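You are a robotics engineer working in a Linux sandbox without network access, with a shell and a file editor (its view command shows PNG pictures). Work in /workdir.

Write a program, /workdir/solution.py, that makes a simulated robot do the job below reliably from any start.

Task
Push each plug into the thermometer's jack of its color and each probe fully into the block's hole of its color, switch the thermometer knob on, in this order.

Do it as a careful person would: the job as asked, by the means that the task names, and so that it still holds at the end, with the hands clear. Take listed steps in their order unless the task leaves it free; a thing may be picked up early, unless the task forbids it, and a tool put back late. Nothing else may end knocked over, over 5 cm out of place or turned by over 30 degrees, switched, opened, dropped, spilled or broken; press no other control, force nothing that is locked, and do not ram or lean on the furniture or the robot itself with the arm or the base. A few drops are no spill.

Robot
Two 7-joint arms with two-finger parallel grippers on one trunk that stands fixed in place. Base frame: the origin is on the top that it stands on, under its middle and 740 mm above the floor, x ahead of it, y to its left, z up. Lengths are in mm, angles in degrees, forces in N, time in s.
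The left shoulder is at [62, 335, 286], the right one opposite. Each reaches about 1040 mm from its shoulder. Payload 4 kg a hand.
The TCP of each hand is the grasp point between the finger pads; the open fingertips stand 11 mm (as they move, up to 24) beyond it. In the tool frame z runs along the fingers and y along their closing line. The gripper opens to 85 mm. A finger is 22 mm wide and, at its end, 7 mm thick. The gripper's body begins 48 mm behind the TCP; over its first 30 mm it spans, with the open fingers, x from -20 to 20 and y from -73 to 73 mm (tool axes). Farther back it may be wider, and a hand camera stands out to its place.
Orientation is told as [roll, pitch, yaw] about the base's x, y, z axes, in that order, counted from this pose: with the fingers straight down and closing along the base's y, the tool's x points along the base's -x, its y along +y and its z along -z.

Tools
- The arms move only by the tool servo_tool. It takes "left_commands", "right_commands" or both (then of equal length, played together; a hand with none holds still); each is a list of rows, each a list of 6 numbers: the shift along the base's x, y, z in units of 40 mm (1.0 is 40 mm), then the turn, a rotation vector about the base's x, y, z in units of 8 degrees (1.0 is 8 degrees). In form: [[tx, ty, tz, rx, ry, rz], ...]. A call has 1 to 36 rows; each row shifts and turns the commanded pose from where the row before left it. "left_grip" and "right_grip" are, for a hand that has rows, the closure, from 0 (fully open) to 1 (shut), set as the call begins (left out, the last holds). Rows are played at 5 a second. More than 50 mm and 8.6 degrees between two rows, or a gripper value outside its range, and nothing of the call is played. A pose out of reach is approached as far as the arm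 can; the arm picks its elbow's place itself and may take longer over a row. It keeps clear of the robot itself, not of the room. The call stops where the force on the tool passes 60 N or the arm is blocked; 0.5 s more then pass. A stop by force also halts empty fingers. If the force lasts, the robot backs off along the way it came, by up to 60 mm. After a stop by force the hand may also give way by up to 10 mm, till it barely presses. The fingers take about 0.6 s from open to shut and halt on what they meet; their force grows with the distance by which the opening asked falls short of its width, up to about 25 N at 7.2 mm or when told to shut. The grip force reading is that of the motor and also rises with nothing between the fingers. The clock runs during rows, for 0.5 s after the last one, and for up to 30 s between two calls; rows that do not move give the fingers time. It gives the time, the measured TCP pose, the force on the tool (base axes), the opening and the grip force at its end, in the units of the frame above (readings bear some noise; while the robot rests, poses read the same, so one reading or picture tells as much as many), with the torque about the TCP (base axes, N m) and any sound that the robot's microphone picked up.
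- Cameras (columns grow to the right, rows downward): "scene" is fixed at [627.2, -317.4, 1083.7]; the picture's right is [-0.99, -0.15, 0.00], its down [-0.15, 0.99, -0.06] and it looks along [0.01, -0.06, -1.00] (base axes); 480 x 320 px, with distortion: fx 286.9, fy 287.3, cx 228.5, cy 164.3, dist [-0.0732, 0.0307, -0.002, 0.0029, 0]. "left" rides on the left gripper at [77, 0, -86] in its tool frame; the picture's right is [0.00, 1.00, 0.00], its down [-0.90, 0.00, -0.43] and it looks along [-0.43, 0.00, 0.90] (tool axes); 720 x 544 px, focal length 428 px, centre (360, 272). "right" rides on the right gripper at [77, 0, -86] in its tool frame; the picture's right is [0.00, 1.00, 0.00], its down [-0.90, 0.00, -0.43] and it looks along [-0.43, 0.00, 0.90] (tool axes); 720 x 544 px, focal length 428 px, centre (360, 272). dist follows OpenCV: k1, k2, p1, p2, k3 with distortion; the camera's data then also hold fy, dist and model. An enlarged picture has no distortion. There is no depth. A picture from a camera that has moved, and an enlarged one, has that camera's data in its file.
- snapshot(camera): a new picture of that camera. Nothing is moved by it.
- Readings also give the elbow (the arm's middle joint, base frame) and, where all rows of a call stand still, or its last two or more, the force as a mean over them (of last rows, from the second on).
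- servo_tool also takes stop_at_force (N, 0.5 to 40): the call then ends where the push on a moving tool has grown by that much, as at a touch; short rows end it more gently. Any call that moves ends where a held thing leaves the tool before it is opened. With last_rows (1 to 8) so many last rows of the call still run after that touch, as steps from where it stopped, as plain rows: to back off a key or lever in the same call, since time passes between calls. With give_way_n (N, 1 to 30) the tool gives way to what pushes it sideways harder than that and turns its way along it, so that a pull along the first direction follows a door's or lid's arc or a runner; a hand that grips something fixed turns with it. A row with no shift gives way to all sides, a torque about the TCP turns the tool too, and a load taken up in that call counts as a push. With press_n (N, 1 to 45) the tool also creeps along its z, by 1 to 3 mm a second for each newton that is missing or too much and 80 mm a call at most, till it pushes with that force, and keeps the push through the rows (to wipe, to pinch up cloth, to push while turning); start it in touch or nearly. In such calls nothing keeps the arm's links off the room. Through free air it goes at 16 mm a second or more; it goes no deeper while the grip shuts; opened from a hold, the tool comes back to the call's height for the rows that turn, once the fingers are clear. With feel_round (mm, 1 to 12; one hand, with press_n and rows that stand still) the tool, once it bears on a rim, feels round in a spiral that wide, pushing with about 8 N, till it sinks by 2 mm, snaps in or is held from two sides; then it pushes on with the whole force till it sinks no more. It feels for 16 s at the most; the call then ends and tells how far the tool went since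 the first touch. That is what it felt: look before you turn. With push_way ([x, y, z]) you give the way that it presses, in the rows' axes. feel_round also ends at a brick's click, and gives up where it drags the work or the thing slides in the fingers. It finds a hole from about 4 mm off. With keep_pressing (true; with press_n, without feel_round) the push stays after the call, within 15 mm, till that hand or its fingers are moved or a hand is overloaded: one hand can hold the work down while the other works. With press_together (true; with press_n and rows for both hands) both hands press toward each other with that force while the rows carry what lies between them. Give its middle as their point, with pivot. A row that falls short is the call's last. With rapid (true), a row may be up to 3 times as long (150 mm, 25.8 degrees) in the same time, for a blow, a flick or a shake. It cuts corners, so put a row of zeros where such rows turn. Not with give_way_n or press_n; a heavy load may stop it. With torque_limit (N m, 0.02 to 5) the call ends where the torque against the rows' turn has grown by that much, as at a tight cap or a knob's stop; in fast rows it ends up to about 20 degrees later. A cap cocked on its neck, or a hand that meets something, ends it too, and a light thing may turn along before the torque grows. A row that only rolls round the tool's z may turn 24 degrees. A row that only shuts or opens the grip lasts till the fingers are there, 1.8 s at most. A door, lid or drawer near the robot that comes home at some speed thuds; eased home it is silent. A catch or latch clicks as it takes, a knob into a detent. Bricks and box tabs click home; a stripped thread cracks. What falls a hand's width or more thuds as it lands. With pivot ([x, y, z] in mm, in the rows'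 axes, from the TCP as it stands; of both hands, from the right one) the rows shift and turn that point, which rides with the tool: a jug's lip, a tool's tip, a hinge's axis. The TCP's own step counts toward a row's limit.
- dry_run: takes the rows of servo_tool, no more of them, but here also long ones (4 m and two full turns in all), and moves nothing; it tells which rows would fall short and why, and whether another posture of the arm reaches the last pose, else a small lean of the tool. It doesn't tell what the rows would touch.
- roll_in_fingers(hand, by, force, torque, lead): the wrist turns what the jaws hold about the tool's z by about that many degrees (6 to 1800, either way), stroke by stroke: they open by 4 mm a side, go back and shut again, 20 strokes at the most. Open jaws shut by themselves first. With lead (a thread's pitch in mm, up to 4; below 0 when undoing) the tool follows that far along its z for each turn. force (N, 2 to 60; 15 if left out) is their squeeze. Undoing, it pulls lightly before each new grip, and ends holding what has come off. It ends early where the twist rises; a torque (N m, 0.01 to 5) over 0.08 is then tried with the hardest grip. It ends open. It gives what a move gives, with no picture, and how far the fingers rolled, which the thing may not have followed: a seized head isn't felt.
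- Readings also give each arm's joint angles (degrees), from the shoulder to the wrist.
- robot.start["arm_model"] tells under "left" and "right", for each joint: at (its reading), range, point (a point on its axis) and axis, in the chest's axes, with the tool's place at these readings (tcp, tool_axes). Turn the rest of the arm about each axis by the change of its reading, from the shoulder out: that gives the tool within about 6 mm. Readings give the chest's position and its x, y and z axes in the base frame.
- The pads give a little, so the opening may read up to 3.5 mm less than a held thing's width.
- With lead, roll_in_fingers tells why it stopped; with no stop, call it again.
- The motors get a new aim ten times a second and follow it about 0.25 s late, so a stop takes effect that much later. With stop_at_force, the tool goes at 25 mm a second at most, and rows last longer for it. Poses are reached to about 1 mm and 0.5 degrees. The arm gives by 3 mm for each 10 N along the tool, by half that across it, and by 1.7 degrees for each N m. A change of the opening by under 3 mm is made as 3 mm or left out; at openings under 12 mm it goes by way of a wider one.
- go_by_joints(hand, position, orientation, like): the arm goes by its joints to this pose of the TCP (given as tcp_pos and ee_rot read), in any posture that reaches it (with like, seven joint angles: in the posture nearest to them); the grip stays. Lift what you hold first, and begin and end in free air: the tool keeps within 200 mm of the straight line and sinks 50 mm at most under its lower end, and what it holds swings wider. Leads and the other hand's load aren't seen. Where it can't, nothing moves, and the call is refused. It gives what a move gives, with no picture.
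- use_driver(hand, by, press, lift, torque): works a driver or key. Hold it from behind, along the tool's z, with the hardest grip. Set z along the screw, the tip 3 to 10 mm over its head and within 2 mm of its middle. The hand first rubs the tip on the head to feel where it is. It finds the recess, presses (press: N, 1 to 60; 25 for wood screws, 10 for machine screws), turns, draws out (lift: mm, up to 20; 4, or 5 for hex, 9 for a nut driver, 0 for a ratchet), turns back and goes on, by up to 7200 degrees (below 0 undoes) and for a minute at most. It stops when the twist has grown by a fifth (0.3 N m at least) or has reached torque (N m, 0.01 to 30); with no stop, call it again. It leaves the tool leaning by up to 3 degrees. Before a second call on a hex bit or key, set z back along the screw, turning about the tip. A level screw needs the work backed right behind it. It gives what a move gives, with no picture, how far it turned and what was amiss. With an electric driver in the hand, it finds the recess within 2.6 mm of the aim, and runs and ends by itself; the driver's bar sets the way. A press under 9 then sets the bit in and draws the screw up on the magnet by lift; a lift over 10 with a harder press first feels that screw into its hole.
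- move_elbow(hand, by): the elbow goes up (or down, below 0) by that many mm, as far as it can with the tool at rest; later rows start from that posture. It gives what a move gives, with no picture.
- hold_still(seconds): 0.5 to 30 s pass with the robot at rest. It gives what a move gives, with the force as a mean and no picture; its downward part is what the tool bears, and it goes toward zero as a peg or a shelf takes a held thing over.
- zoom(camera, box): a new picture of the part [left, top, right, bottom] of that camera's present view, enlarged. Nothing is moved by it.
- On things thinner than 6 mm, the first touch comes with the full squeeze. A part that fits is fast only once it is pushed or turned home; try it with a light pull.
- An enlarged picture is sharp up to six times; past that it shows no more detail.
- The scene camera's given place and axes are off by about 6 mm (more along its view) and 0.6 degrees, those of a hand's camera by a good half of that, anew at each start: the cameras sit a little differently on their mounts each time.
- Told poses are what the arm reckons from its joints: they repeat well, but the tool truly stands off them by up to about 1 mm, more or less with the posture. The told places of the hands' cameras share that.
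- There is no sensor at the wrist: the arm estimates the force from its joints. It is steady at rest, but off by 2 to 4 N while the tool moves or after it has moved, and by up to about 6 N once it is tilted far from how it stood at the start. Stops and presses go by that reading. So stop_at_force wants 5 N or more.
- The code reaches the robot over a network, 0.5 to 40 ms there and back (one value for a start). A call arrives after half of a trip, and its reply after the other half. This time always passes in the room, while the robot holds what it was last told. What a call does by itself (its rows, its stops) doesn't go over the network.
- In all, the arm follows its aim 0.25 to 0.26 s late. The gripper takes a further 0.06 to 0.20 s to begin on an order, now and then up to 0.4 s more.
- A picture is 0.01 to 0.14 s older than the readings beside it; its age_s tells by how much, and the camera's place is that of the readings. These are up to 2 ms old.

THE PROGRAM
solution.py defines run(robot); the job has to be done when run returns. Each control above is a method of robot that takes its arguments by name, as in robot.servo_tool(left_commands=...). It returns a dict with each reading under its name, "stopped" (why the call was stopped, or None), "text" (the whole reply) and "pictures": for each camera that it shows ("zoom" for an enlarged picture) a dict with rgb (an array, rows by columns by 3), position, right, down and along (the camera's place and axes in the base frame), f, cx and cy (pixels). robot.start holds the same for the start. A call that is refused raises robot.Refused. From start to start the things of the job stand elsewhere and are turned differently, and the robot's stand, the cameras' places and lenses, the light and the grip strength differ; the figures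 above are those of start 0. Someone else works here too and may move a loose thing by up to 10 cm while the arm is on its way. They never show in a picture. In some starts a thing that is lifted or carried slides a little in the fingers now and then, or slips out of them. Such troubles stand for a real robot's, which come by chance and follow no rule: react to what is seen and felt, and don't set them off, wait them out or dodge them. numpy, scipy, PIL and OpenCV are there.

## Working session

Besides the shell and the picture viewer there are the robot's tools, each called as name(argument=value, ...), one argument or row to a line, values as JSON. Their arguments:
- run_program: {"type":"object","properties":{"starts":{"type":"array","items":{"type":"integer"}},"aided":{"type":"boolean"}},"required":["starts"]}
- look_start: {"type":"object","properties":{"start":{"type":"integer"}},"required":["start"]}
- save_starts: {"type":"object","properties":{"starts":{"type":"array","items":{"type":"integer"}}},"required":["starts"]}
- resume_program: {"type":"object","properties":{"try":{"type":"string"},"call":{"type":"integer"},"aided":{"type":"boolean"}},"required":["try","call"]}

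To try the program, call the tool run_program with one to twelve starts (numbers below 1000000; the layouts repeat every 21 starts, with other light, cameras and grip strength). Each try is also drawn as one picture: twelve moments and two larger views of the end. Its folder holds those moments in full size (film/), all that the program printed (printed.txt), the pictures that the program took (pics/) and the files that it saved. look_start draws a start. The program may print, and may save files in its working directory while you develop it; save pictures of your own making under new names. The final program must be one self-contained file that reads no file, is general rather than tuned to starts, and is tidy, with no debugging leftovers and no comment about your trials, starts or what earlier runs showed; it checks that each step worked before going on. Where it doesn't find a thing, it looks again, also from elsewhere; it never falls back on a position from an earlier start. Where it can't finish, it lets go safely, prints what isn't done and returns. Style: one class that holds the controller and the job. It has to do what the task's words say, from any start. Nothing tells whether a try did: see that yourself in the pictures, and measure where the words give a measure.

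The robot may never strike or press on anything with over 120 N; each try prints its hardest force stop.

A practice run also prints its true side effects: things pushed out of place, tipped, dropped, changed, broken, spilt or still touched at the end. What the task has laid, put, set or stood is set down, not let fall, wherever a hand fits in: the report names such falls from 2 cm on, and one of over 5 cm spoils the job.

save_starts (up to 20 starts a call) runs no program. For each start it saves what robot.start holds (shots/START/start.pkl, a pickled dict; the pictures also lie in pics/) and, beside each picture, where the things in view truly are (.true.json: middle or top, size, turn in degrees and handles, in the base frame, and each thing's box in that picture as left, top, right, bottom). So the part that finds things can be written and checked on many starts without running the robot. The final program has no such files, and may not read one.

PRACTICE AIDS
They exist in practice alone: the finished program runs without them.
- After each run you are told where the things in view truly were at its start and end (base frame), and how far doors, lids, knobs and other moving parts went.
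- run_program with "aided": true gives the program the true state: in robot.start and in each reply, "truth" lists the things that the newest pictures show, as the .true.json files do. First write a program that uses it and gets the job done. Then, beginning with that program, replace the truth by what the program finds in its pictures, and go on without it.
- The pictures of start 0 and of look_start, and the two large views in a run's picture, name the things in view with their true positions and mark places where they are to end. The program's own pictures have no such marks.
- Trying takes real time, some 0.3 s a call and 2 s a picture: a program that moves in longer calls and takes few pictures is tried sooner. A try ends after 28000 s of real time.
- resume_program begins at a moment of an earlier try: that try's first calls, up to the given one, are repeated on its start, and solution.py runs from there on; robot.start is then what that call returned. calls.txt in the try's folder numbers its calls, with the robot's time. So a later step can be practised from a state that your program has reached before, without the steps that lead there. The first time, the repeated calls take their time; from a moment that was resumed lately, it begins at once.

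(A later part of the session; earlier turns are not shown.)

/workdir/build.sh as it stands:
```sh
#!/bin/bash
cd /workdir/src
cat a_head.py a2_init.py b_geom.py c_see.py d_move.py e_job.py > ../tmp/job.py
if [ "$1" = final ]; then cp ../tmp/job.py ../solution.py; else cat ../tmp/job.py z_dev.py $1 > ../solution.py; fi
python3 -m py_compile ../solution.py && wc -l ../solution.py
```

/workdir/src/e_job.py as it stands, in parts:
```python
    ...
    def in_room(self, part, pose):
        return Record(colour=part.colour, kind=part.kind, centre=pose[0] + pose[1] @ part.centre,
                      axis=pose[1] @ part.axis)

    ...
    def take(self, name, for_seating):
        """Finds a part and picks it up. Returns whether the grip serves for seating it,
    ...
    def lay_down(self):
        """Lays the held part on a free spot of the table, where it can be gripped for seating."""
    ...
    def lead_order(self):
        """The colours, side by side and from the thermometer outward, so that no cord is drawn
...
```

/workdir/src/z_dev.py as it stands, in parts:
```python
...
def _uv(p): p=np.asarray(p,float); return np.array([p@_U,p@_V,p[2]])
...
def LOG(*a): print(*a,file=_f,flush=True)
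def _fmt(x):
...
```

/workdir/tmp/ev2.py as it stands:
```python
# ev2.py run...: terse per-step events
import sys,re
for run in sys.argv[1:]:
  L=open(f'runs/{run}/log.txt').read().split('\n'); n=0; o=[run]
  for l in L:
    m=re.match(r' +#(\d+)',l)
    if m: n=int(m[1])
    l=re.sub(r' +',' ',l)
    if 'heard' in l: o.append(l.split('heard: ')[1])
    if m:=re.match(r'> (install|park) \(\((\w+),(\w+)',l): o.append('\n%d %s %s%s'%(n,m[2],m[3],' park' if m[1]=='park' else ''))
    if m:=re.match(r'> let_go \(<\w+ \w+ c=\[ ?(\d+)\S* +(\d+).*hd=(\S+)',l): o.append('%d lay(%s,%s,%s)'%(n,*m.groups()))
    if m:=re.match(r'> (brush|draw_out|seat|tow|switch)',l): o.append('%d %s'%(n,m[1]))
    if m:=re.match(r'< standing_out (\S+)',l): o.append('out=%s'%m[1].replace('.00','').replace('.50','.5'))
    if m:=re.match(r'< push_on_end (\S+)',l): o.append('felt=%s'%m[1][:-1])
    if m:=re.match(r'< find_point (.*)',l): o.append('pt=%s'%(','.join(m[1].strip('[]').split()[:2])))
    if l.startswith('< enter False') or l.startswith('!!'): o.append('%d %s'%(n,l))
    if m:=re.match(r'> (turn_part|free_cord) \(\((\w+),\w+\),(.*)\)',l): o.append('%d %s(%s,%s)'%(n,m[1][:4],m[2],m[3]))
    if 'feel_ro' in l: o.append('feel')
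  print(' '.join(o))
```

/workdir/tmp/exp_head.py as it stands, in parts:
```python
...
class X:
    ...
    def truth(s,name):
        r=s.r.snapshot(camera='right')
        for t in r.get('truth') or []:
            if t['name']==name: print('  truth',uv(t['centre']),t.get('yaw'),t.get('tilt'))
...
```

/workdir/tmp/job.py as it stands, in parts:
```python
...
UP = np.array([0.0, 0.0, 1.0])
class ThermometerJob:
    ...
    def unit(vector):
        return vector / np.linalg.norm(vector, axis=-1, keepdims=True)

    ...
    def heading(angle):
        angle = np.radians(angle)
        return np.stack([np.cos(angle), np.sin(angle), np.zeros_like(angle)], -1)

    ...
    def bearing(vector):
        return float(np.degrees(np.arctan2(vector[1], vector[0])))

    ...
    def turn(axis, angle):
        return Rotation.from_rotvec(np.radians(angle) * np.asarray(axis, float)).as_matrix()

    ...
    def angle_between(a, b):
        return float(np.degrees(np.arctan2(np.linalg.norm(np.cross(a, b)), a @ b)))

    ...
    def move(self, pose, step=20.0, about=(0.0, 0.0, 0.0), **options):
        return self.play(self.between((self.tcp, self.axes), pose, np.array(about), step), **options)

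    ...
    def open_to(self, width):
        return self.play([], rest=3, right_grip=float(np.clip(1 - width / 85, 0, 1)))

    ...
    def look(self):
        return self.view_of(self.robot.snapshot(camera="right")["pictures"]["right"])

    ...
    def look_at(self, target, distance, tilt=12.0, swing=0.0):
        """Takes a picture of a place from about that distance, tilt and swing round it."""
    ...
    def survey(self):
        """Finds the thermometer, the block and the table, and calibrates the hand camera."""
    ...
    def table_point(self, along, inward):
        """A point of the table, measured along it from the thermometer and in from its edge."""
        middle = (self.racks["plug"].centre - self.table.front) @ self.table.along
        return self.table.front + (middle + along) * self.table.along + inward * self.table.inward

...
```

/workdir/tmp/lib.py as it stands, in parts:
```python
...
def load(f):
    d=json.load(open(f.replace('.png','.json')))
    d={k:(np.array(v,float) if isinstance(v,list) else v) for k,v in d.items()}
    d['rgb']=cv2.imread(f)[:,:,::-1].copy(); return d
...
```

View /workdir/tmp/a.png

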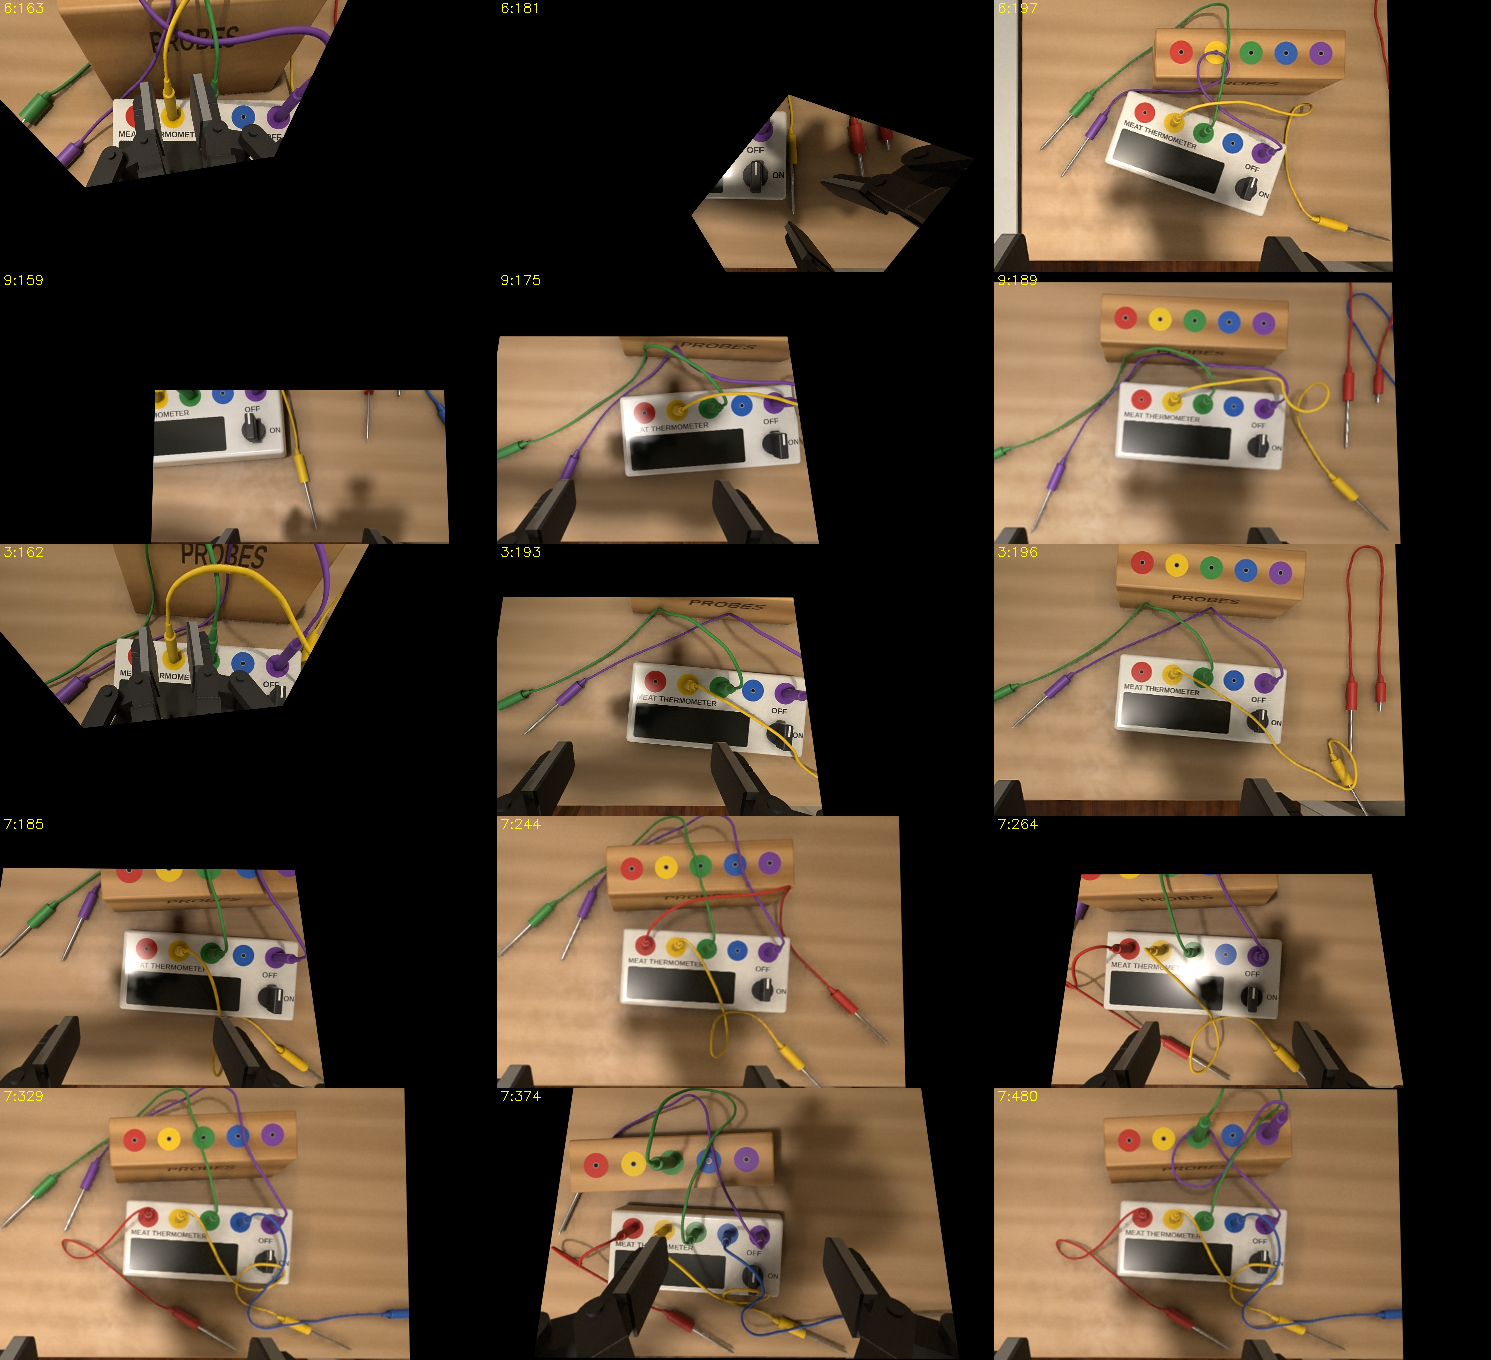

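```bash
cd /workdir && ls runs/032_start6 | grep -v state_; ls runs/032_start6/film | head -20; tail -5 runs/032_start6/printed.txt; grep -l -i -E 'out of place|side effect' -r runs --include=*.txt --include=*.json | head; python3 - <<'E'
import pickle
s=pickle.load(open('/workdir/runs/032_start6/state_197.pkl','rb'))
for k,t in s['truth'].items(): print(k,{a:b for a,b in t.items() if a not in('name','box')})
E
```

```text
calls.txt
film
film.png
log.txt
pics
printed.txt
solution.py
00_0s.png
01_58s.png
02_94s.png
03_153s.png
04_239s.png
05_329s.png
06_527s.png
07_690s.png
08_858s.png
09_1065s.png
10_1247s.png
11_1472s.png
real 1753 s
red lead {'centre': [888.0, -435.0, 2.0], 'corners': [[811.0, -503.0, 7.0], [845.0, -528.0, 6.0], [952.0, -375.0, 2.0], [926.0, -358.0, 2.0]], 'top_z': 7.0}
red plug {'centre': [831.0, -547.0, 6.0], 'size': [12.0, 12.0, 52.0], 'yaw': -36.0, 'tilt': 90, 'foot_top_z': [0.0, 12.0]}
red probe {'centre': [777.0, -550.0, 7.0], 'size': [14.0, 14.0, 120.0], 'yaw': -36.0, 'tilt': 90, 'foot_top_z': [0.0, 14.0]}
yellow lead {'centre': [648.0, -393.0, 45.0], 'corners': [[618.0, -525.0, 7.0], [716.0, -399.0, 30.0], [590.0, -297.0, 92.0], [568.0, -288.0, 70.0]], 'top_z': 95.0}
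yellow plug {'centre': [568.0, -288.0, 46.0], 'size': [12.0, 12.0, 52.0], 'yaw': -89.0, 'tilt': 1, 'foot_top_z': [20.0, 72.0]}
yellow probe {'centre': [646.0, -576.0, 7.0], 'size': [14.0, 14.0, 120.0], 'yaw': -151.0, 'tilt': 90, 'foot_top_z': [-2.0, 16.0]}
green lead {'centre': [640.0, -231.0, 47.0], 'corners': [[586.0, -326.0, 70.0], [714.0, -227.0, 56.0], [702.0, -200.0, 24.0], [525.0, -173.0, 7.0]], 'top_z': 95.0}
green plug {'centre': [586.0, -326.0, 46.0], 'size': [12.0, 12.0, 52.0], 'yaw': -66.0, 'tilt': 1, 'foot_top_z': [20.0, 72.0]}
green probe {'centre': [467.0, -176.0, 7.0], 'size': [14.0, 14.0, 120.0], 'yaw': -87.0, 'tilt': 90, 'foot_top_z': [-3.0, 17.0]}
blue lead {'centre': [1023.0, -480.0, 4.0], 'corners': [[968.0, -539.0, 7.0], [987.0, -578.0, 6.0], [1063.0, -432.0, -20.0], [1026.0, -407.0, -8.0]], 'top_z': 21.0}
blue plug {'centre': [966.0, -588.0, 6.0], 'size': [12.0, 12.0, 52.0], 'yaw': -64.0, 'tilt': 90, 'foot_top_z': [0.0, 12.0]}
blue probe {'centre': [916.0, -565.0, 7.0], 'size': [14.0, 14.0, 120.0], 'yaw': -64.0, 'tilt': 90, 'foot_top_z': [-1.0, 15.0]}
purple lead {'centre': [605.0, -287.0, 66.0], 'corners': [[623.0, -401.0, 70.0], [625.0, -401.0, 85.0], [547.0, -206.0, 13.0], [517.0, -207.0, 7.0]], 'top_z': 99.0}
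purple plug {'centre': [623.0, -401.0, 46.0], 'size': [12.0, 12.0, 52.0], 'yaw': -105.0, 'tilt': 0, 'foot_top_z': [20.0, 72.0]}
purple probe {'centre': [460.0, -217.0, 7.0], 'size': [14.0, 14.0, 120.0], 'yaw': 100.0, 'tilt': 90, 'foot_top_z': [-2.0, 16.0]}
thermometer knob {'centre': [573.0, -419.0, 43.0], 'moves': 'turns', 'axis': [0.0, 0.0, -1.0], 'pivot': [573.0, -419.0, 34.0], 'now': 0.0, 'shut_open': [0.0, 90.0]}
```

```bash
cd /workdir && cp -r src tmp/src_032 && cat > src/x_hang.py <<'E'

def _tilted(self, point, slant, ref):
    """pose with held rear end at point, hand tilted outward"""
    outward=self.unit((point-self.shoulder)*(1,1,0))
    axes=self.turn(UP,self.bearing(outward)-ref[1])@ref[0]
    z=outward*np.sin(np.radians(slant))-UP*np.cos(np.radians(slant))
    axes=self.turn(self.unit(np.cross(axes[:,2],z)),self.angle_between(axes[:,2],z))@axes
    return point-axes@(self.held.centre+28*self.held.axis),axes
def _snap(self,tag):
    self.robot.snapshot(camera='scene'); self.look()
    p=self.in_room(self.held,(self.tcp,self.axes)) if self.held else None
    LOG('HANG',tag,_fmt(p),'end',p and _uv(p.centre+28*p.axis))
    for k,t in self.robot.truth.items():
        if k.split()[0] in('yellow','red','blue') and 'lead' not in k: LOG('   T',k,_uv(t['centre']),'hd',(t['yaw']+135+180)%360-180,'tilt',t.get('tilt'),t['foot_top_z'])
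def _run(self):
    self.robot.go_by_joints(hand="left", position=[150, 20, 420], orientation=[0, 0, -30], like=[70, 0, 0, 100, 0, 80, 120])
    self.survey(); self.lead_order()
    self.take(('yellow','plug'),False)
    end=self.tcp+self.axes@(self.held.centre+28*self.held.axis); ref=(self.axes,self.bearing(end-self.shoulder))
    about=self.held.centre+28*self.held.axis
    for z,sl in((250,30),(380,45),(480,55),(600,60)):
        self.move(_tilted(self,end*(1,1,0)+z*UP,sl,ref),about=about,rest=5); _snap(self,z)
    d=self.heading(self.table.yaw+20); T=self.table_point(-120,50)
    self.move(_tilted(self,T-40*d+600*UP,45,ref),about=about,rest=5); _snap(self,'over')
    self.move(_tilted(self,T-40*d+500*UP,45,ref),about=about,rest=5); _snap(self,'down')
    for a,z in((20,460),(80,420),(140,360),(170,280)):
        self.move(_tilted(self,T+a*d+z*UP,45,ref),step=12,about=about,rest=3); _snap(self,(a,z))
    self.lay_down(); self.open_to(85); self.look_at(self.table_point(50,180),450,10); _snap(self,'end')
ThermometerJob.run=_run
E
./build.sh x_hang.py
```

```text
1599 ../solution.py
```

run_program(
  starts=[2,16,14,15],
  aided=true,
)

```text
start 2: the program ran to its end; ended at 95 s after 64 calls; force stops 0; side effects: none; picture: runs/033_start2/film.png
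truly, at the start (base frame, mm): red lead middle [869.0, -426.0, 3.0]; red plug middle [835.0, -551.0, 6.0], turned -27.0 degrees; red probe middle [782.0, -558.0, 7.0], turned -31.0 degrees; yellow lead middle [825.0, -437.0, 3.0]; yellow plug middle [739.0, -530.0, 6.0], turned -42.0 degrees; yellow probe middle [686.0, -516.0, 7.0], turned -49.0 degrees; green lead middle [530.0, -63.0, 2.0]; green plug middle [483.0, -181.0, 6.0], turned -31.0 degrees; green probe middle [429.0, -188.0, 7.0], turned -31.0 degrees; blue lead middle [944.0, -547.0, 2.0]; blue plug middle [881.0, -656.0, 6.0], turned -40.0 degrees; blue probe middle [825.0, -654.0, 7.0], turned -40.0 degrees; purple lead middle [561.0, -220.0, 2.0]; purple plug middle [474.0, -316.0, 6.0], turned -63.0 degrees; purple probe middle [425.0, -294.0, 7.0], turned -63.0 degrees; thermometer knob middle [663.0, -445.0, 43.0], turned to 0.0 degrees (shut 0.0, open 90.0)
truly, at the end (base frame, mm): red lead middle [791.0, -438.0, 2.0]; red plug middle [835.0, -565.0, 6.0], turned 26.0 degrees; red probe middle [751.0, -588.0, 7.0], turned 0.0 degrees; yellow lead middle [650.0, -449.0, 24.0]; yellow plug middle [582.0, -497.0, 6.0], turned -121.0 degrees; yellow probe middle [467.0, -389.0, 6.0], turned -102.0 degrees; green lead middle [530.0, -63.0, 2.0]; green plug middle [483.0, -181.0, 6.0], turned -31.0 degrees; green probe middle [429.0, -188.0, 7.0], turned -31.0 degrees; blue lead middle [944.0, -547.0, 2.0]; blue plug middle [881.0, -656.0, 6.0], turned -40.0 degrees; blue probe middle [825.0, -654.0, 7.0], turned -40.0 degrees; purple lead middle [561.0, -220.0, 2.0]; purple plug middle [474.0, -316.0, 6.0], turned -63.0 degrees; purple probe middle [425.0, -294.0, 7.0], turned -63.0 degrees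; thermometer knob middle [663.0, -445.0, 43.0], turned to 0.0 degrees (shut 0.0, open 90.0)
truly, parts that move: thermometer knob turns from 0 (shut) to 90 (open) degrees: 0 at the start, 0 to 0 on the way, 0 at the end
real 89 s

start 16: the program ran to its end; ended at 94 s after 64 calls; force stops 0; side effects: th yellow plug on the floor; th yellow probe on the floor; th blue plug on the floor; th blue probe on the floor; picture: runs/033_start16/film.png
truly, at the start (base frame, mm): red lead middle [964.0, -443.0, 4.0]; red plug middle [877.0, -521.0, 7.0], turned -42.0 degrees; red probe middle [822.0, -516.0, 7.0], turned -42.0 degrees; yellow lead middle [838.0, -503.0, 3.0]; yellow plug middle [743.0, -587.0, 6.0], turned -58.0 degrees; yellow probe middle [692.0, -569.0, 7.0], turned -58.0 degrees; green lead middle [488.0, -107.0, 2.0]; green plug middle [435.0, -222.0, 6.0], turned -34.0 degrees; green probe middle [380.0, -226.0, 7.0], turned -34.0 degrees; blue lead middle [891.0, -475.0, 3.0]; blue plug middle [885.0, -601.0, 6.0], turned -15.0 degrees; blue probe middle [835.0, -625.0, 7.0], turned -13.0 degrees; purple lead middle [556.0, -210.0, 2.0]; purple plug middle [480.0, -311.0, 6.0], turned -47.0 degrees; purple probe middle [425.0, -303.0, 7.0], turned -47.0 degrees; thermometer knob middle [667.0, -441.0, 43.0], turned to 0.0 degrees (shut 0.0, open 90.0)
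truly, at the end (base frame, mm): red lead middle [817.0, -508.0, 4.0]; red plug middle [824.0, -618.0, 6.0], turned 155.0 degrees; red probe middle [716.0, -637.0, 7.0], turned 140.0 degrees; yellow lead middle [399.0, -623.0, -736.0]; yellow probe middle [237.0, -781.0, -733.0], turned -29.0 degrees; green lead middle [488.0, -107.0, 2.0]; green plug middle [435.0, -222.0, 6.0], turned -34.0 degrees; green probe middle [380.0, -226.0, 7.0], turned -34.0 degrees; blue lead middle [318.0, -433.0, -721.0]; blue plug middle [332.0, -309.0, -734.0], turned -168.0 degrees; blue probe middle [174.0, -470.0, -733.0], turned -57.0 degrees; purple lead middle [556.0, -210.0, 2.0]; purple plug middle [480.0, -311.0, 6.0], turned -47.0 degrees; purple probe middle [426.0, -303.0, 7.0], turned -47.0 degrees; thermometer knob middle [667.0, -441.0, 43.0], turned to 0.0 degrees (shut 0.0, open 90.0); meat thermometer middle [626.0, -370.0, 17.0], turned -44.0 degrees
truly, parts that move: thermometer knob turns from 0 (shut) to 90 (open) degrees: 0 at the start, 0 to 0 on the way, 0 at the end
real 102 s

start 14: the program ran to its end; ended at 94 s after 64 calls; force stops 0; side effects: none; picture: runs/033_start14/film.png
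truly, at the start (base frame, mm): red lead middle [937.0, -425.0, 2.0]; red plug middle [874.0, -534.0, 6.0], turned -41.0 degrees; red probe middle [819.0, -531.0, 7.0], turned -41.0 degrees; yellow lead middle [816.0, -499.0, 2.0]; yellow plug middle [734.0, -599.0, 6.0], turned -69.0 degrees; yellow probe middle [686.0, -571.0, 7.0], turned -69.0 degrees; green lead middle [556.0, -89.0, 2.0]; green plug middle [482.0, -191.0, 6.0], turned -46.0 degrees; green probe middle [427.0, -184.0, 7.0], turned -46.0 degrees; blue lead middle [932.0, -526.0, 2.0]; blue plug middle [858.0, -628.0, 6.0], turned -46.0 degrees; blue probe middle [803.0, -621.0, 7.0], turned -46.0 degrees; purple lead middle [634.0, -128.0, 2.0]; purple plug middle [567.0, -236.0, 6.0], turned -45.0 degrees; purple probe middle [513.0, -230.0, 7.0], turned -45.0 degrees; thermometer knob middle [651.0, -460.0, 43.0], turned to 0.0 degrees (shut 0.0, open 90.0)
truly, at the end (base frame, mm): red lead middle [811.0, -475.0, 2.0]; red plug middle [875.0, -537.0, 6.0], turned -18.0 degrees; red probe middle [758.0, -657.0, 7.0], turned -31.0 degrees; yellow lead middle [632.0, -500.0, 21.0]; yellow plug middle [574.0, -512.0, 6.0], turned -155.0 degrees; yellow probe middle [467.0, -418.0, 7.0], turned 93.0 degrees; green lead middle [556.0, -89.0, 2.0]; green plug middle [482.0, -191.0, 6.0], turned -46.0 degrees; green probe middle [427.0, -184.0, 7.0], turned -46.0 degrees; blue lead middle [932.0, -526.0, 2.0]; blue plug middle [857.0, -628.0, 6.0], turned -46.0 degrees; blue probe middle [803.0, -621.0, 7.0], turned -45.0 degrees; purple lead middle [634.0, -128.0, 2.0]; purple plug middle [567.0, -236.0, 6.0], turned -45.0 degrees; purple probe middle [513.0, -230.0, 7.0], turned -45.0 degrees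; thermometer knob middle [651.0, -460.0, 43.0], turned to 0.0 degrees (shut 0.0, open 90.0)
truly, parts that move: thermometer knob turns from 0 (shut) to 90 (open) degrees: 0 at the start, 0 to 0 on the way, 0 at the end
real 88 s

start 15: the program ran to its end; ended at 93 s after 64 calls; force stops 0; side effects: none; picture: runs/033_start15/film.png
truly, at the start (base frame, mm): red lead middle [933.0, -429.0, 3.0]; red plug middle [870.0, -540.0, 6.0], turned -39.0 degrees; red probe middle [816.0, -539.0, 7.0], turned -41.0 degrees; yellow lead middle [866.0, -421.0, 3.0]; yellow plug middle [782.0, -514.0, 6.0], turned -41.0 degrees; yellow probe middle [728.0, -503.0, 7.0], turned -53.0 degrees; green lead middle [467.0, -90.0, 2.0]; green plug middle [444.0, -215.0, 6.0], turned -20.0 degrees; green probe middle [392.0, -232.0, 7.0], turned -20.0 degrees; blue lead middle [969.0, -522.0, 2.0]; blue plug middle [918.0, -638.0, 6.0], turned -34.0 degrees; blue probe middle [863.0, -642.0, 7.0], turned -34.0 degrees; purple lead middle [581.0, -147.0, 2.0]; purple plug middle [522.0, -259.0, 6.0], turned -37.0 degrees; purple probe middle [467.0, -260.0, 7.0], turned -37.0 degrees; thermometer knob middle [658.0, -453.0, 43.0], turned to 0.0 degrees (shut 0.0, open 90.0)
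truly, at the end (base frame, mm): red lead middle [804.0, -444.0, 35.0]; red plug middle [879.0, -539.0, 6.0], turned -153.0 degrees; red probe middle [831.0, -564.0, 7.0], turned 164.0 degrees; yellow lead middle [556.0, -556.0, -121.0]; yellow plug middle [572.0, -503.0, 7.0], turned -110.0 degrees; yellow probe middle [541.0, -562.0, -375.0], turned 126.0 degrees; green lead middle [467.0, -90.0, 2.0]; green plug middle [444.0, -215.0, 6.0], turned -20.0 degrees; green probe middle [392.0, -232.0, 7.0], turned -20.0 degrees; blue lead middle [969.0, -522.0, 2.0]; blue plug middle [918.0, -638.0, 6.0], turned -34.0 degrees; blue probe middle [863.0, -642.0, 7.0], turned -34.0 degrees; purple lead middle [581.0, -147.0, 2.0]; purple plug middle [522.0, -259.0, 6.0], turned -37.0 degrees; purple probe middle [467.0, -260.0, 7.0], turned -37.0 degrees; thermometer knob middle [658.0, -453.0, 43.0], turned to 0.0 degrees (shut 0.0, open 90.0)
truly, parts that move: thermometer knob turns from 0 (shut) to 90 (open) degrees: 0 at the start, 0 to 0 on the way, 0 at the end
real 90 s
```

```bash
cd /workdir && export PYTHONPATH=$PYTHONPATH:tmp && for s in 2 14 15 16; do echo == $s; grep -E '^HANG|T yellow probe|T red plug' runs/033_start$s/log.txt | sed -E 's/<yellow plug c=[^>]*hd/hd/; s/ +/ /g' | paste - - - | cut -c1-210; done; python3 - <<'E'
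import cv2,glob,numpy as np
rows=[]
for s in (2,14,15,16):
    f=sorted(glob.glob(f'/workdir/runs/033_start{s}/pics/*scene*.png'))
    f=[f[i] for i in (-11,-9,-8,-7,-1)]
    rows.append(np.hstack([cv2.resize(cv2.imread(k)[::-1,::-1][:,60:420],(360,320)) for k in f]))
cv2.imwrite('/workdir/tmp/a.png',np.vstack(rows))
E
```

```text
== 2
HANG 250 hd=96 sl=14> end [894.1 179.3 249.6]	 T red plug [985. 202.9 6. ] hd 114.0 tilt 90 [-2.0, 14.0]	 T yellow probe [840.7 120.9 7. ] hd 86.0 tilt 90 [-1.0, 15.0]
HANG 380 hd=100 sl=20> end [894.7 179.5 380.5]	 T red plug [982.2 201.5 6. ] hd 120.0 tilt 90 [-2.0, 14.0]	 T yellow probe [837.2 125.9 6. ] hd -93.0 tilt 86 [-7.0, 19.0]
HANG 480 hd=104 sl=23> end [894.5 179.5 479.3]	 T red plug [985.7 203.6 6. ] hd 120.0 tilt 90 [-1.0, 14.0]	 T yellow probe [878.2 176.8 43. ] hd -75.0 tilt 45 [-6.0, 92.0]
HANG 600 hd=106 sl=24> end [893.5 178.8 599.6]	 T red plug [989.9 190.9 6. ] hd 161.0 tilt 90 [0.0, 12.0]	 T yellow probe [891. 172.5 144. ] hd -29.0 tilt 11 [83.0, 204.0]
HANG over hd=110 sl=20> end [546.3 41.2 600.4]	 T red plug [989.9 190.9 6. ] hd 161.0 tilt 90 [0.0, 12.0]	 T yellow probe [539.5 47.4 142. ] hd -24.0 tilt 9 [82.0, 203.0]
HANG down hd=110 sl=20> end [546.7 41.1 500.4]	 T red plug [989.9 190.9 6. ] hd 161.0 tilt 90 [0.0, 12.0]	 T yellow probe [541.6 72.1 54. ] hd -39.0 tilt 26 [-4.0, 112.0]
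HANG (20, 460) hd=107 sl=20> end [601.7 61.6 458.9]	 T red plug [989.9 190.9 6. ] hd 161.0 tilt 90 [0.0, 12.0]	 T yellow probe [575.6 79.2 36. ] hd -80.0 tilt 54 [-6.0, 79.0]
HANG (80, 420) hd=104 sl=20> end [659.3 81.5 419.9]	 T red plug [989.9 190.9 6. ] hd 161.0 tilt 90 [0.0, 12.0]	 T yellow probe [590.4 75.7 18. ] hd -113.0 tilt 74 [-7.0, 43.0]
HANG (140, 360) hd=103 sl=20> end [715.8 102. 360.1]	 T red plug [989.9 190.9 6. ] hd 161.0 tilt 90 [0.0, 12.0]	 T yellow probe [594.7 72.8 6. ] hd -133.0 tilt 86 [-6.0, 19.0]
HANG (170, 280) hd=102 sl=20> end [743.7 111.8 279.9]	 T red plug [989.9 190.9 6. ] hd 161.0 tilt 90 [0.0, 12.0]	 T yellow probe [596.1 71.4 7. ] hd 32.0 tilt 90 [-1.0, 14.0]
HANG end None end None	 T red plug [989.9 190.9 6. ] hd 161.0 tilt 90 [0.0, 12.0]	 T yellow probe [605.3 55.2 6. ] hd 33.0 tilt 86 [-7.0, 19.0]
== 14
HANG 250 hd=61 sl=4> end [954.4 122.6 249.8]	 T red plug [995.6 240.4 6. ] hd 94.0 tilt 90 [-1.0, 13.0]	 T yellow probe [877.5 79.9 7. ] hd -91.0 tilt 90 [-3.0, 16.0]
HANG 380 hd=60 sl=17> end [954.5 122.4 380.7]	 T red plug [995.6 240.4 6. ] hd 94.0 tilt 90 [-1.0, 13.0]	 T yellow probe [862.7 93.3 7. ] hd -129.0 tilt 90 [-3.0, 16.0]
HANG 480 hd=62 sl=26> end [954.5 121.3 479.9]	 T red plug [999.1 239.7 6. ] hd 109.0 tilt 90 [-2.0, 14.0]	 T yellow probe [907.2 123.7 42. ] hd -160.0 tilt 47 [-6.0, 90.0]
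HANG 600 hd=62 sl=30> end [954.7 122.1 599.9]	 T red plug [998.4 239. 6. ] hd 117.0 tilt 90 [-1.0, 13.0]	 T yellow probe [969.4 126.6 144. ] hd -92.0 tilt 10 [83.0, 204.0]
HANG over hd=75 sl=17> end [552.7 36.3 599.2]	 T red plug [998.4 239. 6. ] hd 117.0 tilt 90 [-1.0, 13.0]	 T yellow probe [554.4 39.6 140. ] hd -78.0 tilt 9 [79.0, 201.0]
HANG down hd=75 sl=17> end [551.9 36.3 500.4]	 T red plug [998.4 239. 6. ] hd 117.0 tilt 90 [-1.0, 13.0]	 T yellow probe [545.2 55.9 53. ] hd -56.0 tilt 28 [-4.0, 111.0]
HANG (20, 460) hd=72 sl=17> end [608.1 56.3 459.5]	 T red plug [998.4 239. 6. ] hd 117.0 tilt 90 [-1.0, 13.0]	 T yellow probe [626.5 53.7 37. ] hd -178.0 tilt 53 [-7.0, 80.0]
HANG (80, 420) hd=71 sl=17> end [665.1 77.2 419.8]	 T red plug [998.4 239. 6. ] hd 117.0 tilt 90 [-1.0, 13.0]	 T yellow probe [621.5 54.4 17. ] hd -137.0 tilt 75 [-8.0, 42.0]
HANG (140, 360) hd=68 sl=17> end [721.1 98.3 359.9]	 T red plug [998.4 239. 6. ] hd 117.0 tilt 90 [-1.0, 13.0]	 T yellow probe [620.8 38.2 7. ] hd -131.0 tilt 90 [-2.0, 16.0]
HANG (170, 280) hd=68 sl=17> end [749.8 108. 278.5]	 T red plug [998.4 239. 6. ] hd 117.0 tilt 90 [-1.0, 13.0]	 T yellow probe [625.1 35.4 7. ] hd -131.0 tilt 90 [-2.0, 16.0]
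HANG end None end None	 T red plug [998.4 239. 6. ] hd 117.0 tilt 90 [-1.0, 13.0]	 T yellow probe [625.8 34.6 7. ] hd -132.0 tilt 90 [-2.0, 16.0]
== 15
HANG 250 hd=85 sl=-2> end [914.9 219.4 249.4]	 T red plug [1004.1 234.8 6. ] hd 96.0 tilt 90 [-1.0, 14.0]	 T yellow probe [861.3 159.8 7. ] hd 83.0 tilt 90 [-1.0, 15.0]
HANG 380 hd=83 sl=8> end [915.2 221.7 379.8]	 T red plug [999.1 232.6 6. ] hd 127.0 tilt 90 [-2.0, 14.0]	 T yellow probe [861.3 172.5 6. ] hd -97.0 tilt 86 [-8.0, 20.0]
HANG 480 hd=84 sl=15> end [915.4 220. 479.8]	 T red plug [1001.3 234.8 6. ] hd 140.0 tilt 90 [-1.0, 13.0]	 T yellow probe [865.5 210.7 45. ] hd -66.0 tilt 42 [-6.0, 96.0]
HANG 600 hd=84 sl=19> end [914.3 220.2 600. ]	 T red plug [1002.7 240.4 6. ] hd -18.0 tilt 90 [-1.0, 13.0]	 T yellow probe [893.1 241.1 144. ] hd -42.0 tilt 6 [83.0, 205.0]
HANG over hd=91 sl=8> end [544.5 35.7 599.8]	 T red plug [1002.7 240.4 6. ] hd -18.0 tilt 90 [-1.0, 13.0]	 T yellow probe [607.4 31.8 145. ] hd -43.0 tilt 14 [85.0, 205.0]
HANG down hd=91 sl=8> end [544.4 35.5 499.6]	 T red plug [1002.7 240.4 6. ] hd -18.0 tilt 90 [-1.0, 13.0]	 T yellow probe [555.1 41.7 52. ] hd -20.0 tilt 30 [-4.0, 109.0]
HANG (20, 460) hd=88 sl=8> end [600.4 55.4 459.6]	 T red plug [1002.7 240.4 6. ] hd -18.0 tilt 90 [-1.0, 13.0]	 T yellow probe [587.6 64.3 36. ] hd -80.0 tilt 54 [-7.0, 79.0]
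HANG (80, 420) hd=86 sl=8> end [656.8 77.1 420.4]	 T red plug [1002.7 240.4 6. ] hd -18.0 tilt 90 [-1.0, 13.0]	 T yellow probe [669.6 -17.7 -27. ] hd -28.0 tilt 22 [-86.0, 33.0]
HANG (140, 360) hd=84 sl=8> end [713.1 98.3 360.1]	 T red plug [1002.7 240.4 6. ] hd -18.0 tilt 90 [-1.0, 13.0]	 T yellow probe [697.9 -13.4 -80. ] hd -34.0 tilt 11 [-141.0, -20.0]
HANG (170, 280) hd=83 sl=8> end [741.4 107. 280.4]	 T red plug [1002.7 240.4 6. ] hd -18.0 tilt 90 [-1.0, 13.0]	 T yellow probe [ 719.8 -9.9 -154. ] hd -43.0 tilt 7 [-214.0, -93.0]
HANG end None end None	 T red plug [1002.7 240.4 6. ] hd -18.0 tilt 90 [-1.0, 13.0]	 T yellow probe [ 779.9 -14.8 -375. ] hd -99.0 tilt 7 [-436.0, -314.0]
== 16
HANG 250 hd=70 sl=1> end [947.5 140.6 250.2]	 T red plug [971.6 190.9 7. ] hd 101.0 tilt 84 [-3.0, 18.0]	 T yellow probe [890.2 84.1 7. ] hd 113.0 tilt 90 [-1.0, 15.0]
HANG 380 hd=69 sl=13> end [946.6 140.2 380.1]	 T red plug [978.6 159.8 8. ] hd 132.0 tilt 83 [-4.0, 19.0]	 T yellow probe [859.8 87.7 7. ] hd -117.0 tilt 88 [-5.0, 18.0]
HANG 480 hd=70 sl=21> end [946.5 140.4 479.5]	 T red plug [1008.3 148.5 9. ] hd -132.0 tilt 73 [-5.0, 23.0]	 T yellow probe [900.9 132.9 40. ] hd -117.0 tilt 49 [-6.0, 87.0]
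HANG 600 hd=71 sl=25> end [946.4 141. 600.4]	 T red plug [1033.8 152.7 6. ] hd -54.0 tilt 90 [0.0, 12.0]	 T yellow probe [946.8 139.3 139. ] hd -81.0 tilt 17 [79.0, 199.0]
HANG over hd=83 sl=13> end [549.2 36.8 599. ]	 T red plug [1019.6 145.7 6. ] hd -70.0 tilt 90 [-1.0, 13.0]	 T yellow probe [546.6 29. 136. ] hd -75.0 tilt 15 [75.0, 196.0]
HANG down hd=83 sl=13> end [549.1 36.7 500.8]	 T red plug [1019.6 145.7 6. ] hd -70.0 tilt 90 [-1.0, 13.0]	 T yellow probe [484.4 6.4 48. ] hd -109.0 tilt 28 [-10.0, 105.0]
HANG (20, 460) hd=80 sl=13> end [605.6 58. 460.2]	 T red plug [1019.6 145.7 6. ] hd -70.0 tilt 90 [-1.0, 13.0]	 T yellow probe [483.7 7.1 48. ] hd -108.0 tilt 28 [-10.0, 105.0]
HANG (80, 420) hd=78 sl=13> end [661.6 77.8 419.8]	 T red plug [1019.6 145.7 6. ] hd -70.0 tilt 90 [-1.0, 13.0]	 T yellow probe [483.7 7.1 48. ] hd -108.0 tilt 28 [-10.0, 105.0]
HANG (140, 360) hd=76 sl=13> end [718.2 99.9 359.7]	 T red plug [1019.6 145.7 6. ] hd -70.0 tilt 90 [-1.0, 13.0]	 T yellow probe [669.6 -13.4 -81. ] hd -25.0 tilt 13 [-141.0, -20.0]
HANG (170, 280) hd=75 sl=13> end [746.7 109.1 279.3]	 T red plug [1019.6 145.7 6. ] hd -70.0 tilt 90 [-1.0, 13.0]	 T yellow probe [ 718.4 -12.7 -157. ] hd -70.0 tilt 8 [-217.0, -96.0]
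HANG end None end None	 T red plug [1019.6 145.7 6. ] hd -70.0 tilt 90 [-1.0, 13.0]	 T yellow probe [ 719.8 -384.7 -733. ] hd 106.0 tilt 90 [-741.0, -725.0]
```

View /workdir/tmp/a.png

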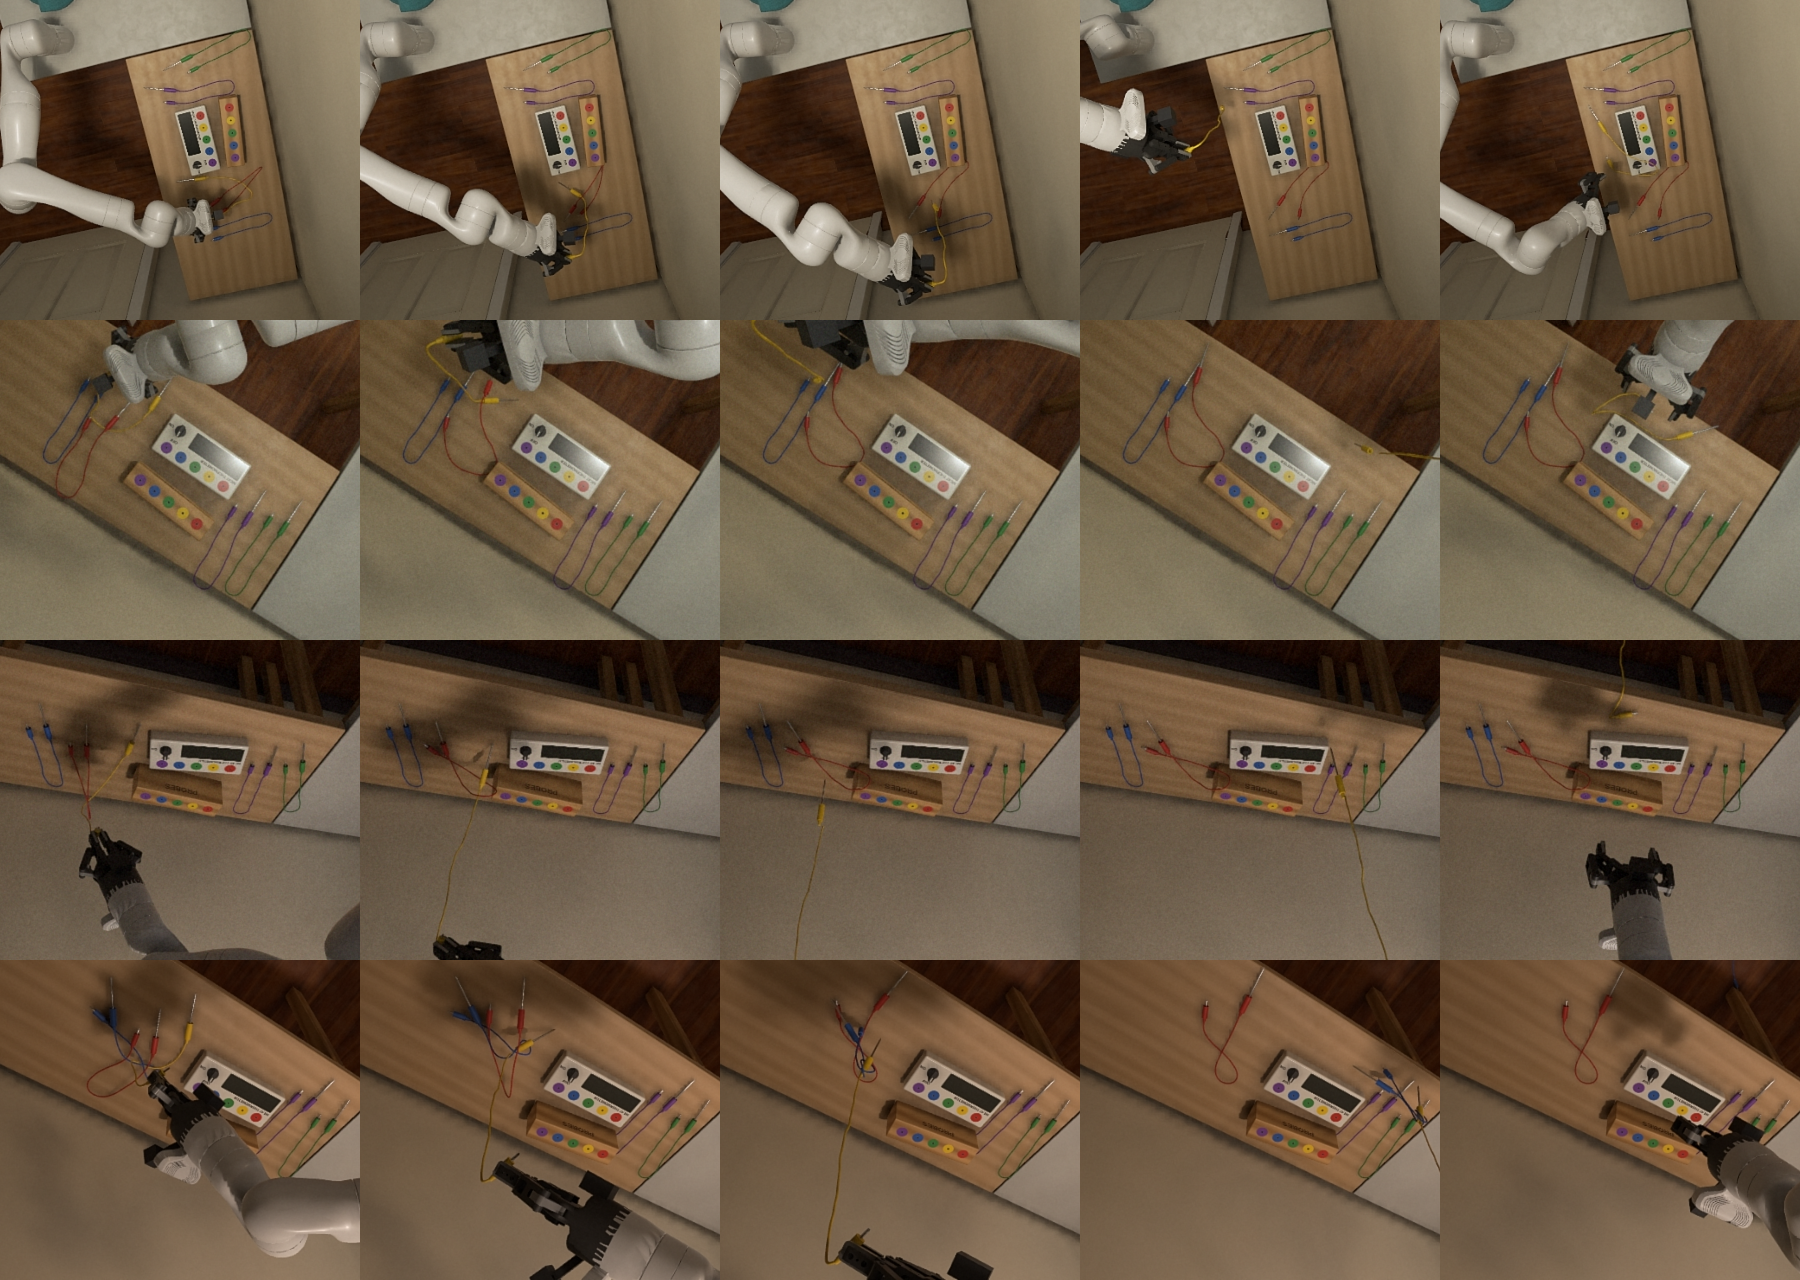

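```bash
cd /workdir && rm src/x_hang.py && export PYTHONPATH=$PYTHONPATH:tmp && python3 tmp/ev2.py 032_start3 032_start4 032_start6 | sed -E 's/[0-9]+ turn\(purple,80\) [0-9]+ !! turn_part the hand does not get where it is sent/NOHAND/g; s/(pt=None )+/ptNone* /g' | grep -v -E 'plug [0-9]+ (lay|seat).* snap out=\S+ felt=-\S+ $' | cut -c1-420
```

```text
032_start3 
170 yellow probe park 187 lay(914,46,151) 
249 red probe park 269 lay(782,35,161) 
272 blue plug 275 turn(red,-80) 303 lay(537,89,-15) 317 seat snap out=-1.5 felt=-0.9 
348 green probe 363 seat pt=-0.2,-0.8 snap out=-0.5 felt=0.3 
394 purple probe 410 seat pt=-0.2,-1. snap out=0.5 felt=0.5 
441 blue probe NOHAND 
455 blue probe NOHAND 
469 red probe 487 seat pt=-0.9,-1.2 snap out=-1 felt=-0.0 
515 yellow probe 518 turn(red,-80) 544 seat pt=-0.4,-0.5 out=4.5 out=2 felt=2.4 out=None 585 !! push_on_end it did not stay in its socket 
585 yellow probe 588 turn(purple,80) 599 turn(purple,80) 659 !! inspect it is not to be seen 
659 blue probe 662 turn(green,-80) 673 turn(green,-80) 684 turn(green,-80) 708 seat 708 !! seat the hand does not get where it is sent 709 lay(1027,146,-135) 
712 blue probe 716 turn(green,-80) 727 turn(green,-80) 738 turn(green,-80) 762 seat 762 !! seat the hand does not get where it is sent 763 lay(1027,146,-135) 
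766 yellow probe 819 !! inspect it is not to be seen 
819 yellow probe 871 !! inspect it is not to be seen 
871 blue probe 874 turn(green,-80) 885 turn(green,-80) 897 turn(green,-80) pop snap 921 seat 921 !! seat the hand does not get where it is sent 922 lay(1028,146,-135) 
925 blue probe 945 seat 945 !! seat the hand does not get where it is sent 946 lay(1028,146,-135) 
949 yellow probe 1002 !! inspect it is not to be seen 
1002 yellow probe 1054 !! inspect it is not to be seen
032_start4 
162 yellow probe park 179 lay(825,59,165) 
242 red probe park 259 lay(770,44,160) 
321 green probe 338 seat pt=0.2,-0.4 snap out=0.5 felt=0.2 
371 purple probe 387 seat pt=-0.2,-0.6 snap out=-1 felt=0.1 
419 blue probe NOHAND 
433 blue probe NOHAND 
447 red probe 463 seat pt=0.1,0.4 snap out=0 felt=0.5 
494 yellow probe 520 seat 530 brush ptNone* 557 < enter False 557 draw_out 572 brush ptNone* 600 < enter False 600 draw_out 617 brush ptNone* 643 < enter False 643 draw_out 658 brush ptNone* 684 < enter False 684 draw_out 687 !! seat it does not go home 689 lay(926,73,156) 
692 yellow probe 732 !! inspect it is not to be seen 
732 blue probe 748 seat pt=-0.,0. snap out=4.5 felt=2.7 out=3 felt=2.3 out=3 felt=2.2 804 free(blue,-110) 807 turn(blue,-110,45) pop snap out=-1 felt=0.0 
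833 yellow probe 851 lay(929,41,156) 864 seat pt=-0.5,-0.7 snap out=-0.5 felt=0.2 898 switch
032_start6 
171 yellow probe park 188 lay(829,60,164) 
248 red probe park 
329 green probe 345 seat pt=-0.8,-0.1 snap out=0 felt=0.0 
375 purple probe 394 lay(438,101,11) 407 seat pt=-0.3,-0.6 snap out=0.5 felt=0.2 
437 blue probe 440 turn(purple,80) 468 seat pt=0.2,-0.1 out=1.5 out=1 snap felt=0.0 
505 red probe 521 seat pt=0.1,0.4 snap out=5.5 felt=2.8 out=5 felt=3.0 out=5 felt=2.6 570 free(red,-110) 573 turn(red,-110,45) pop out=3.5 felt=Non out=8 felt=2.7 out=None snap felt=4.9 624 free(red,-110) 627 turn(red,-110,45) pop out=2.5 felt=2.7 out=3 snap felt=2.5 out=2.5 felt=2.2 672 free(red,150) 675 turn(red,150,45) pop out=4.5 felt=2.7 out=3 snap felt=2.1 out=2.5 felt=Non 
722 yellow probe 739 seat pt=0.,-0.5 snap out=0.5 felt=0.1 772 switch
```

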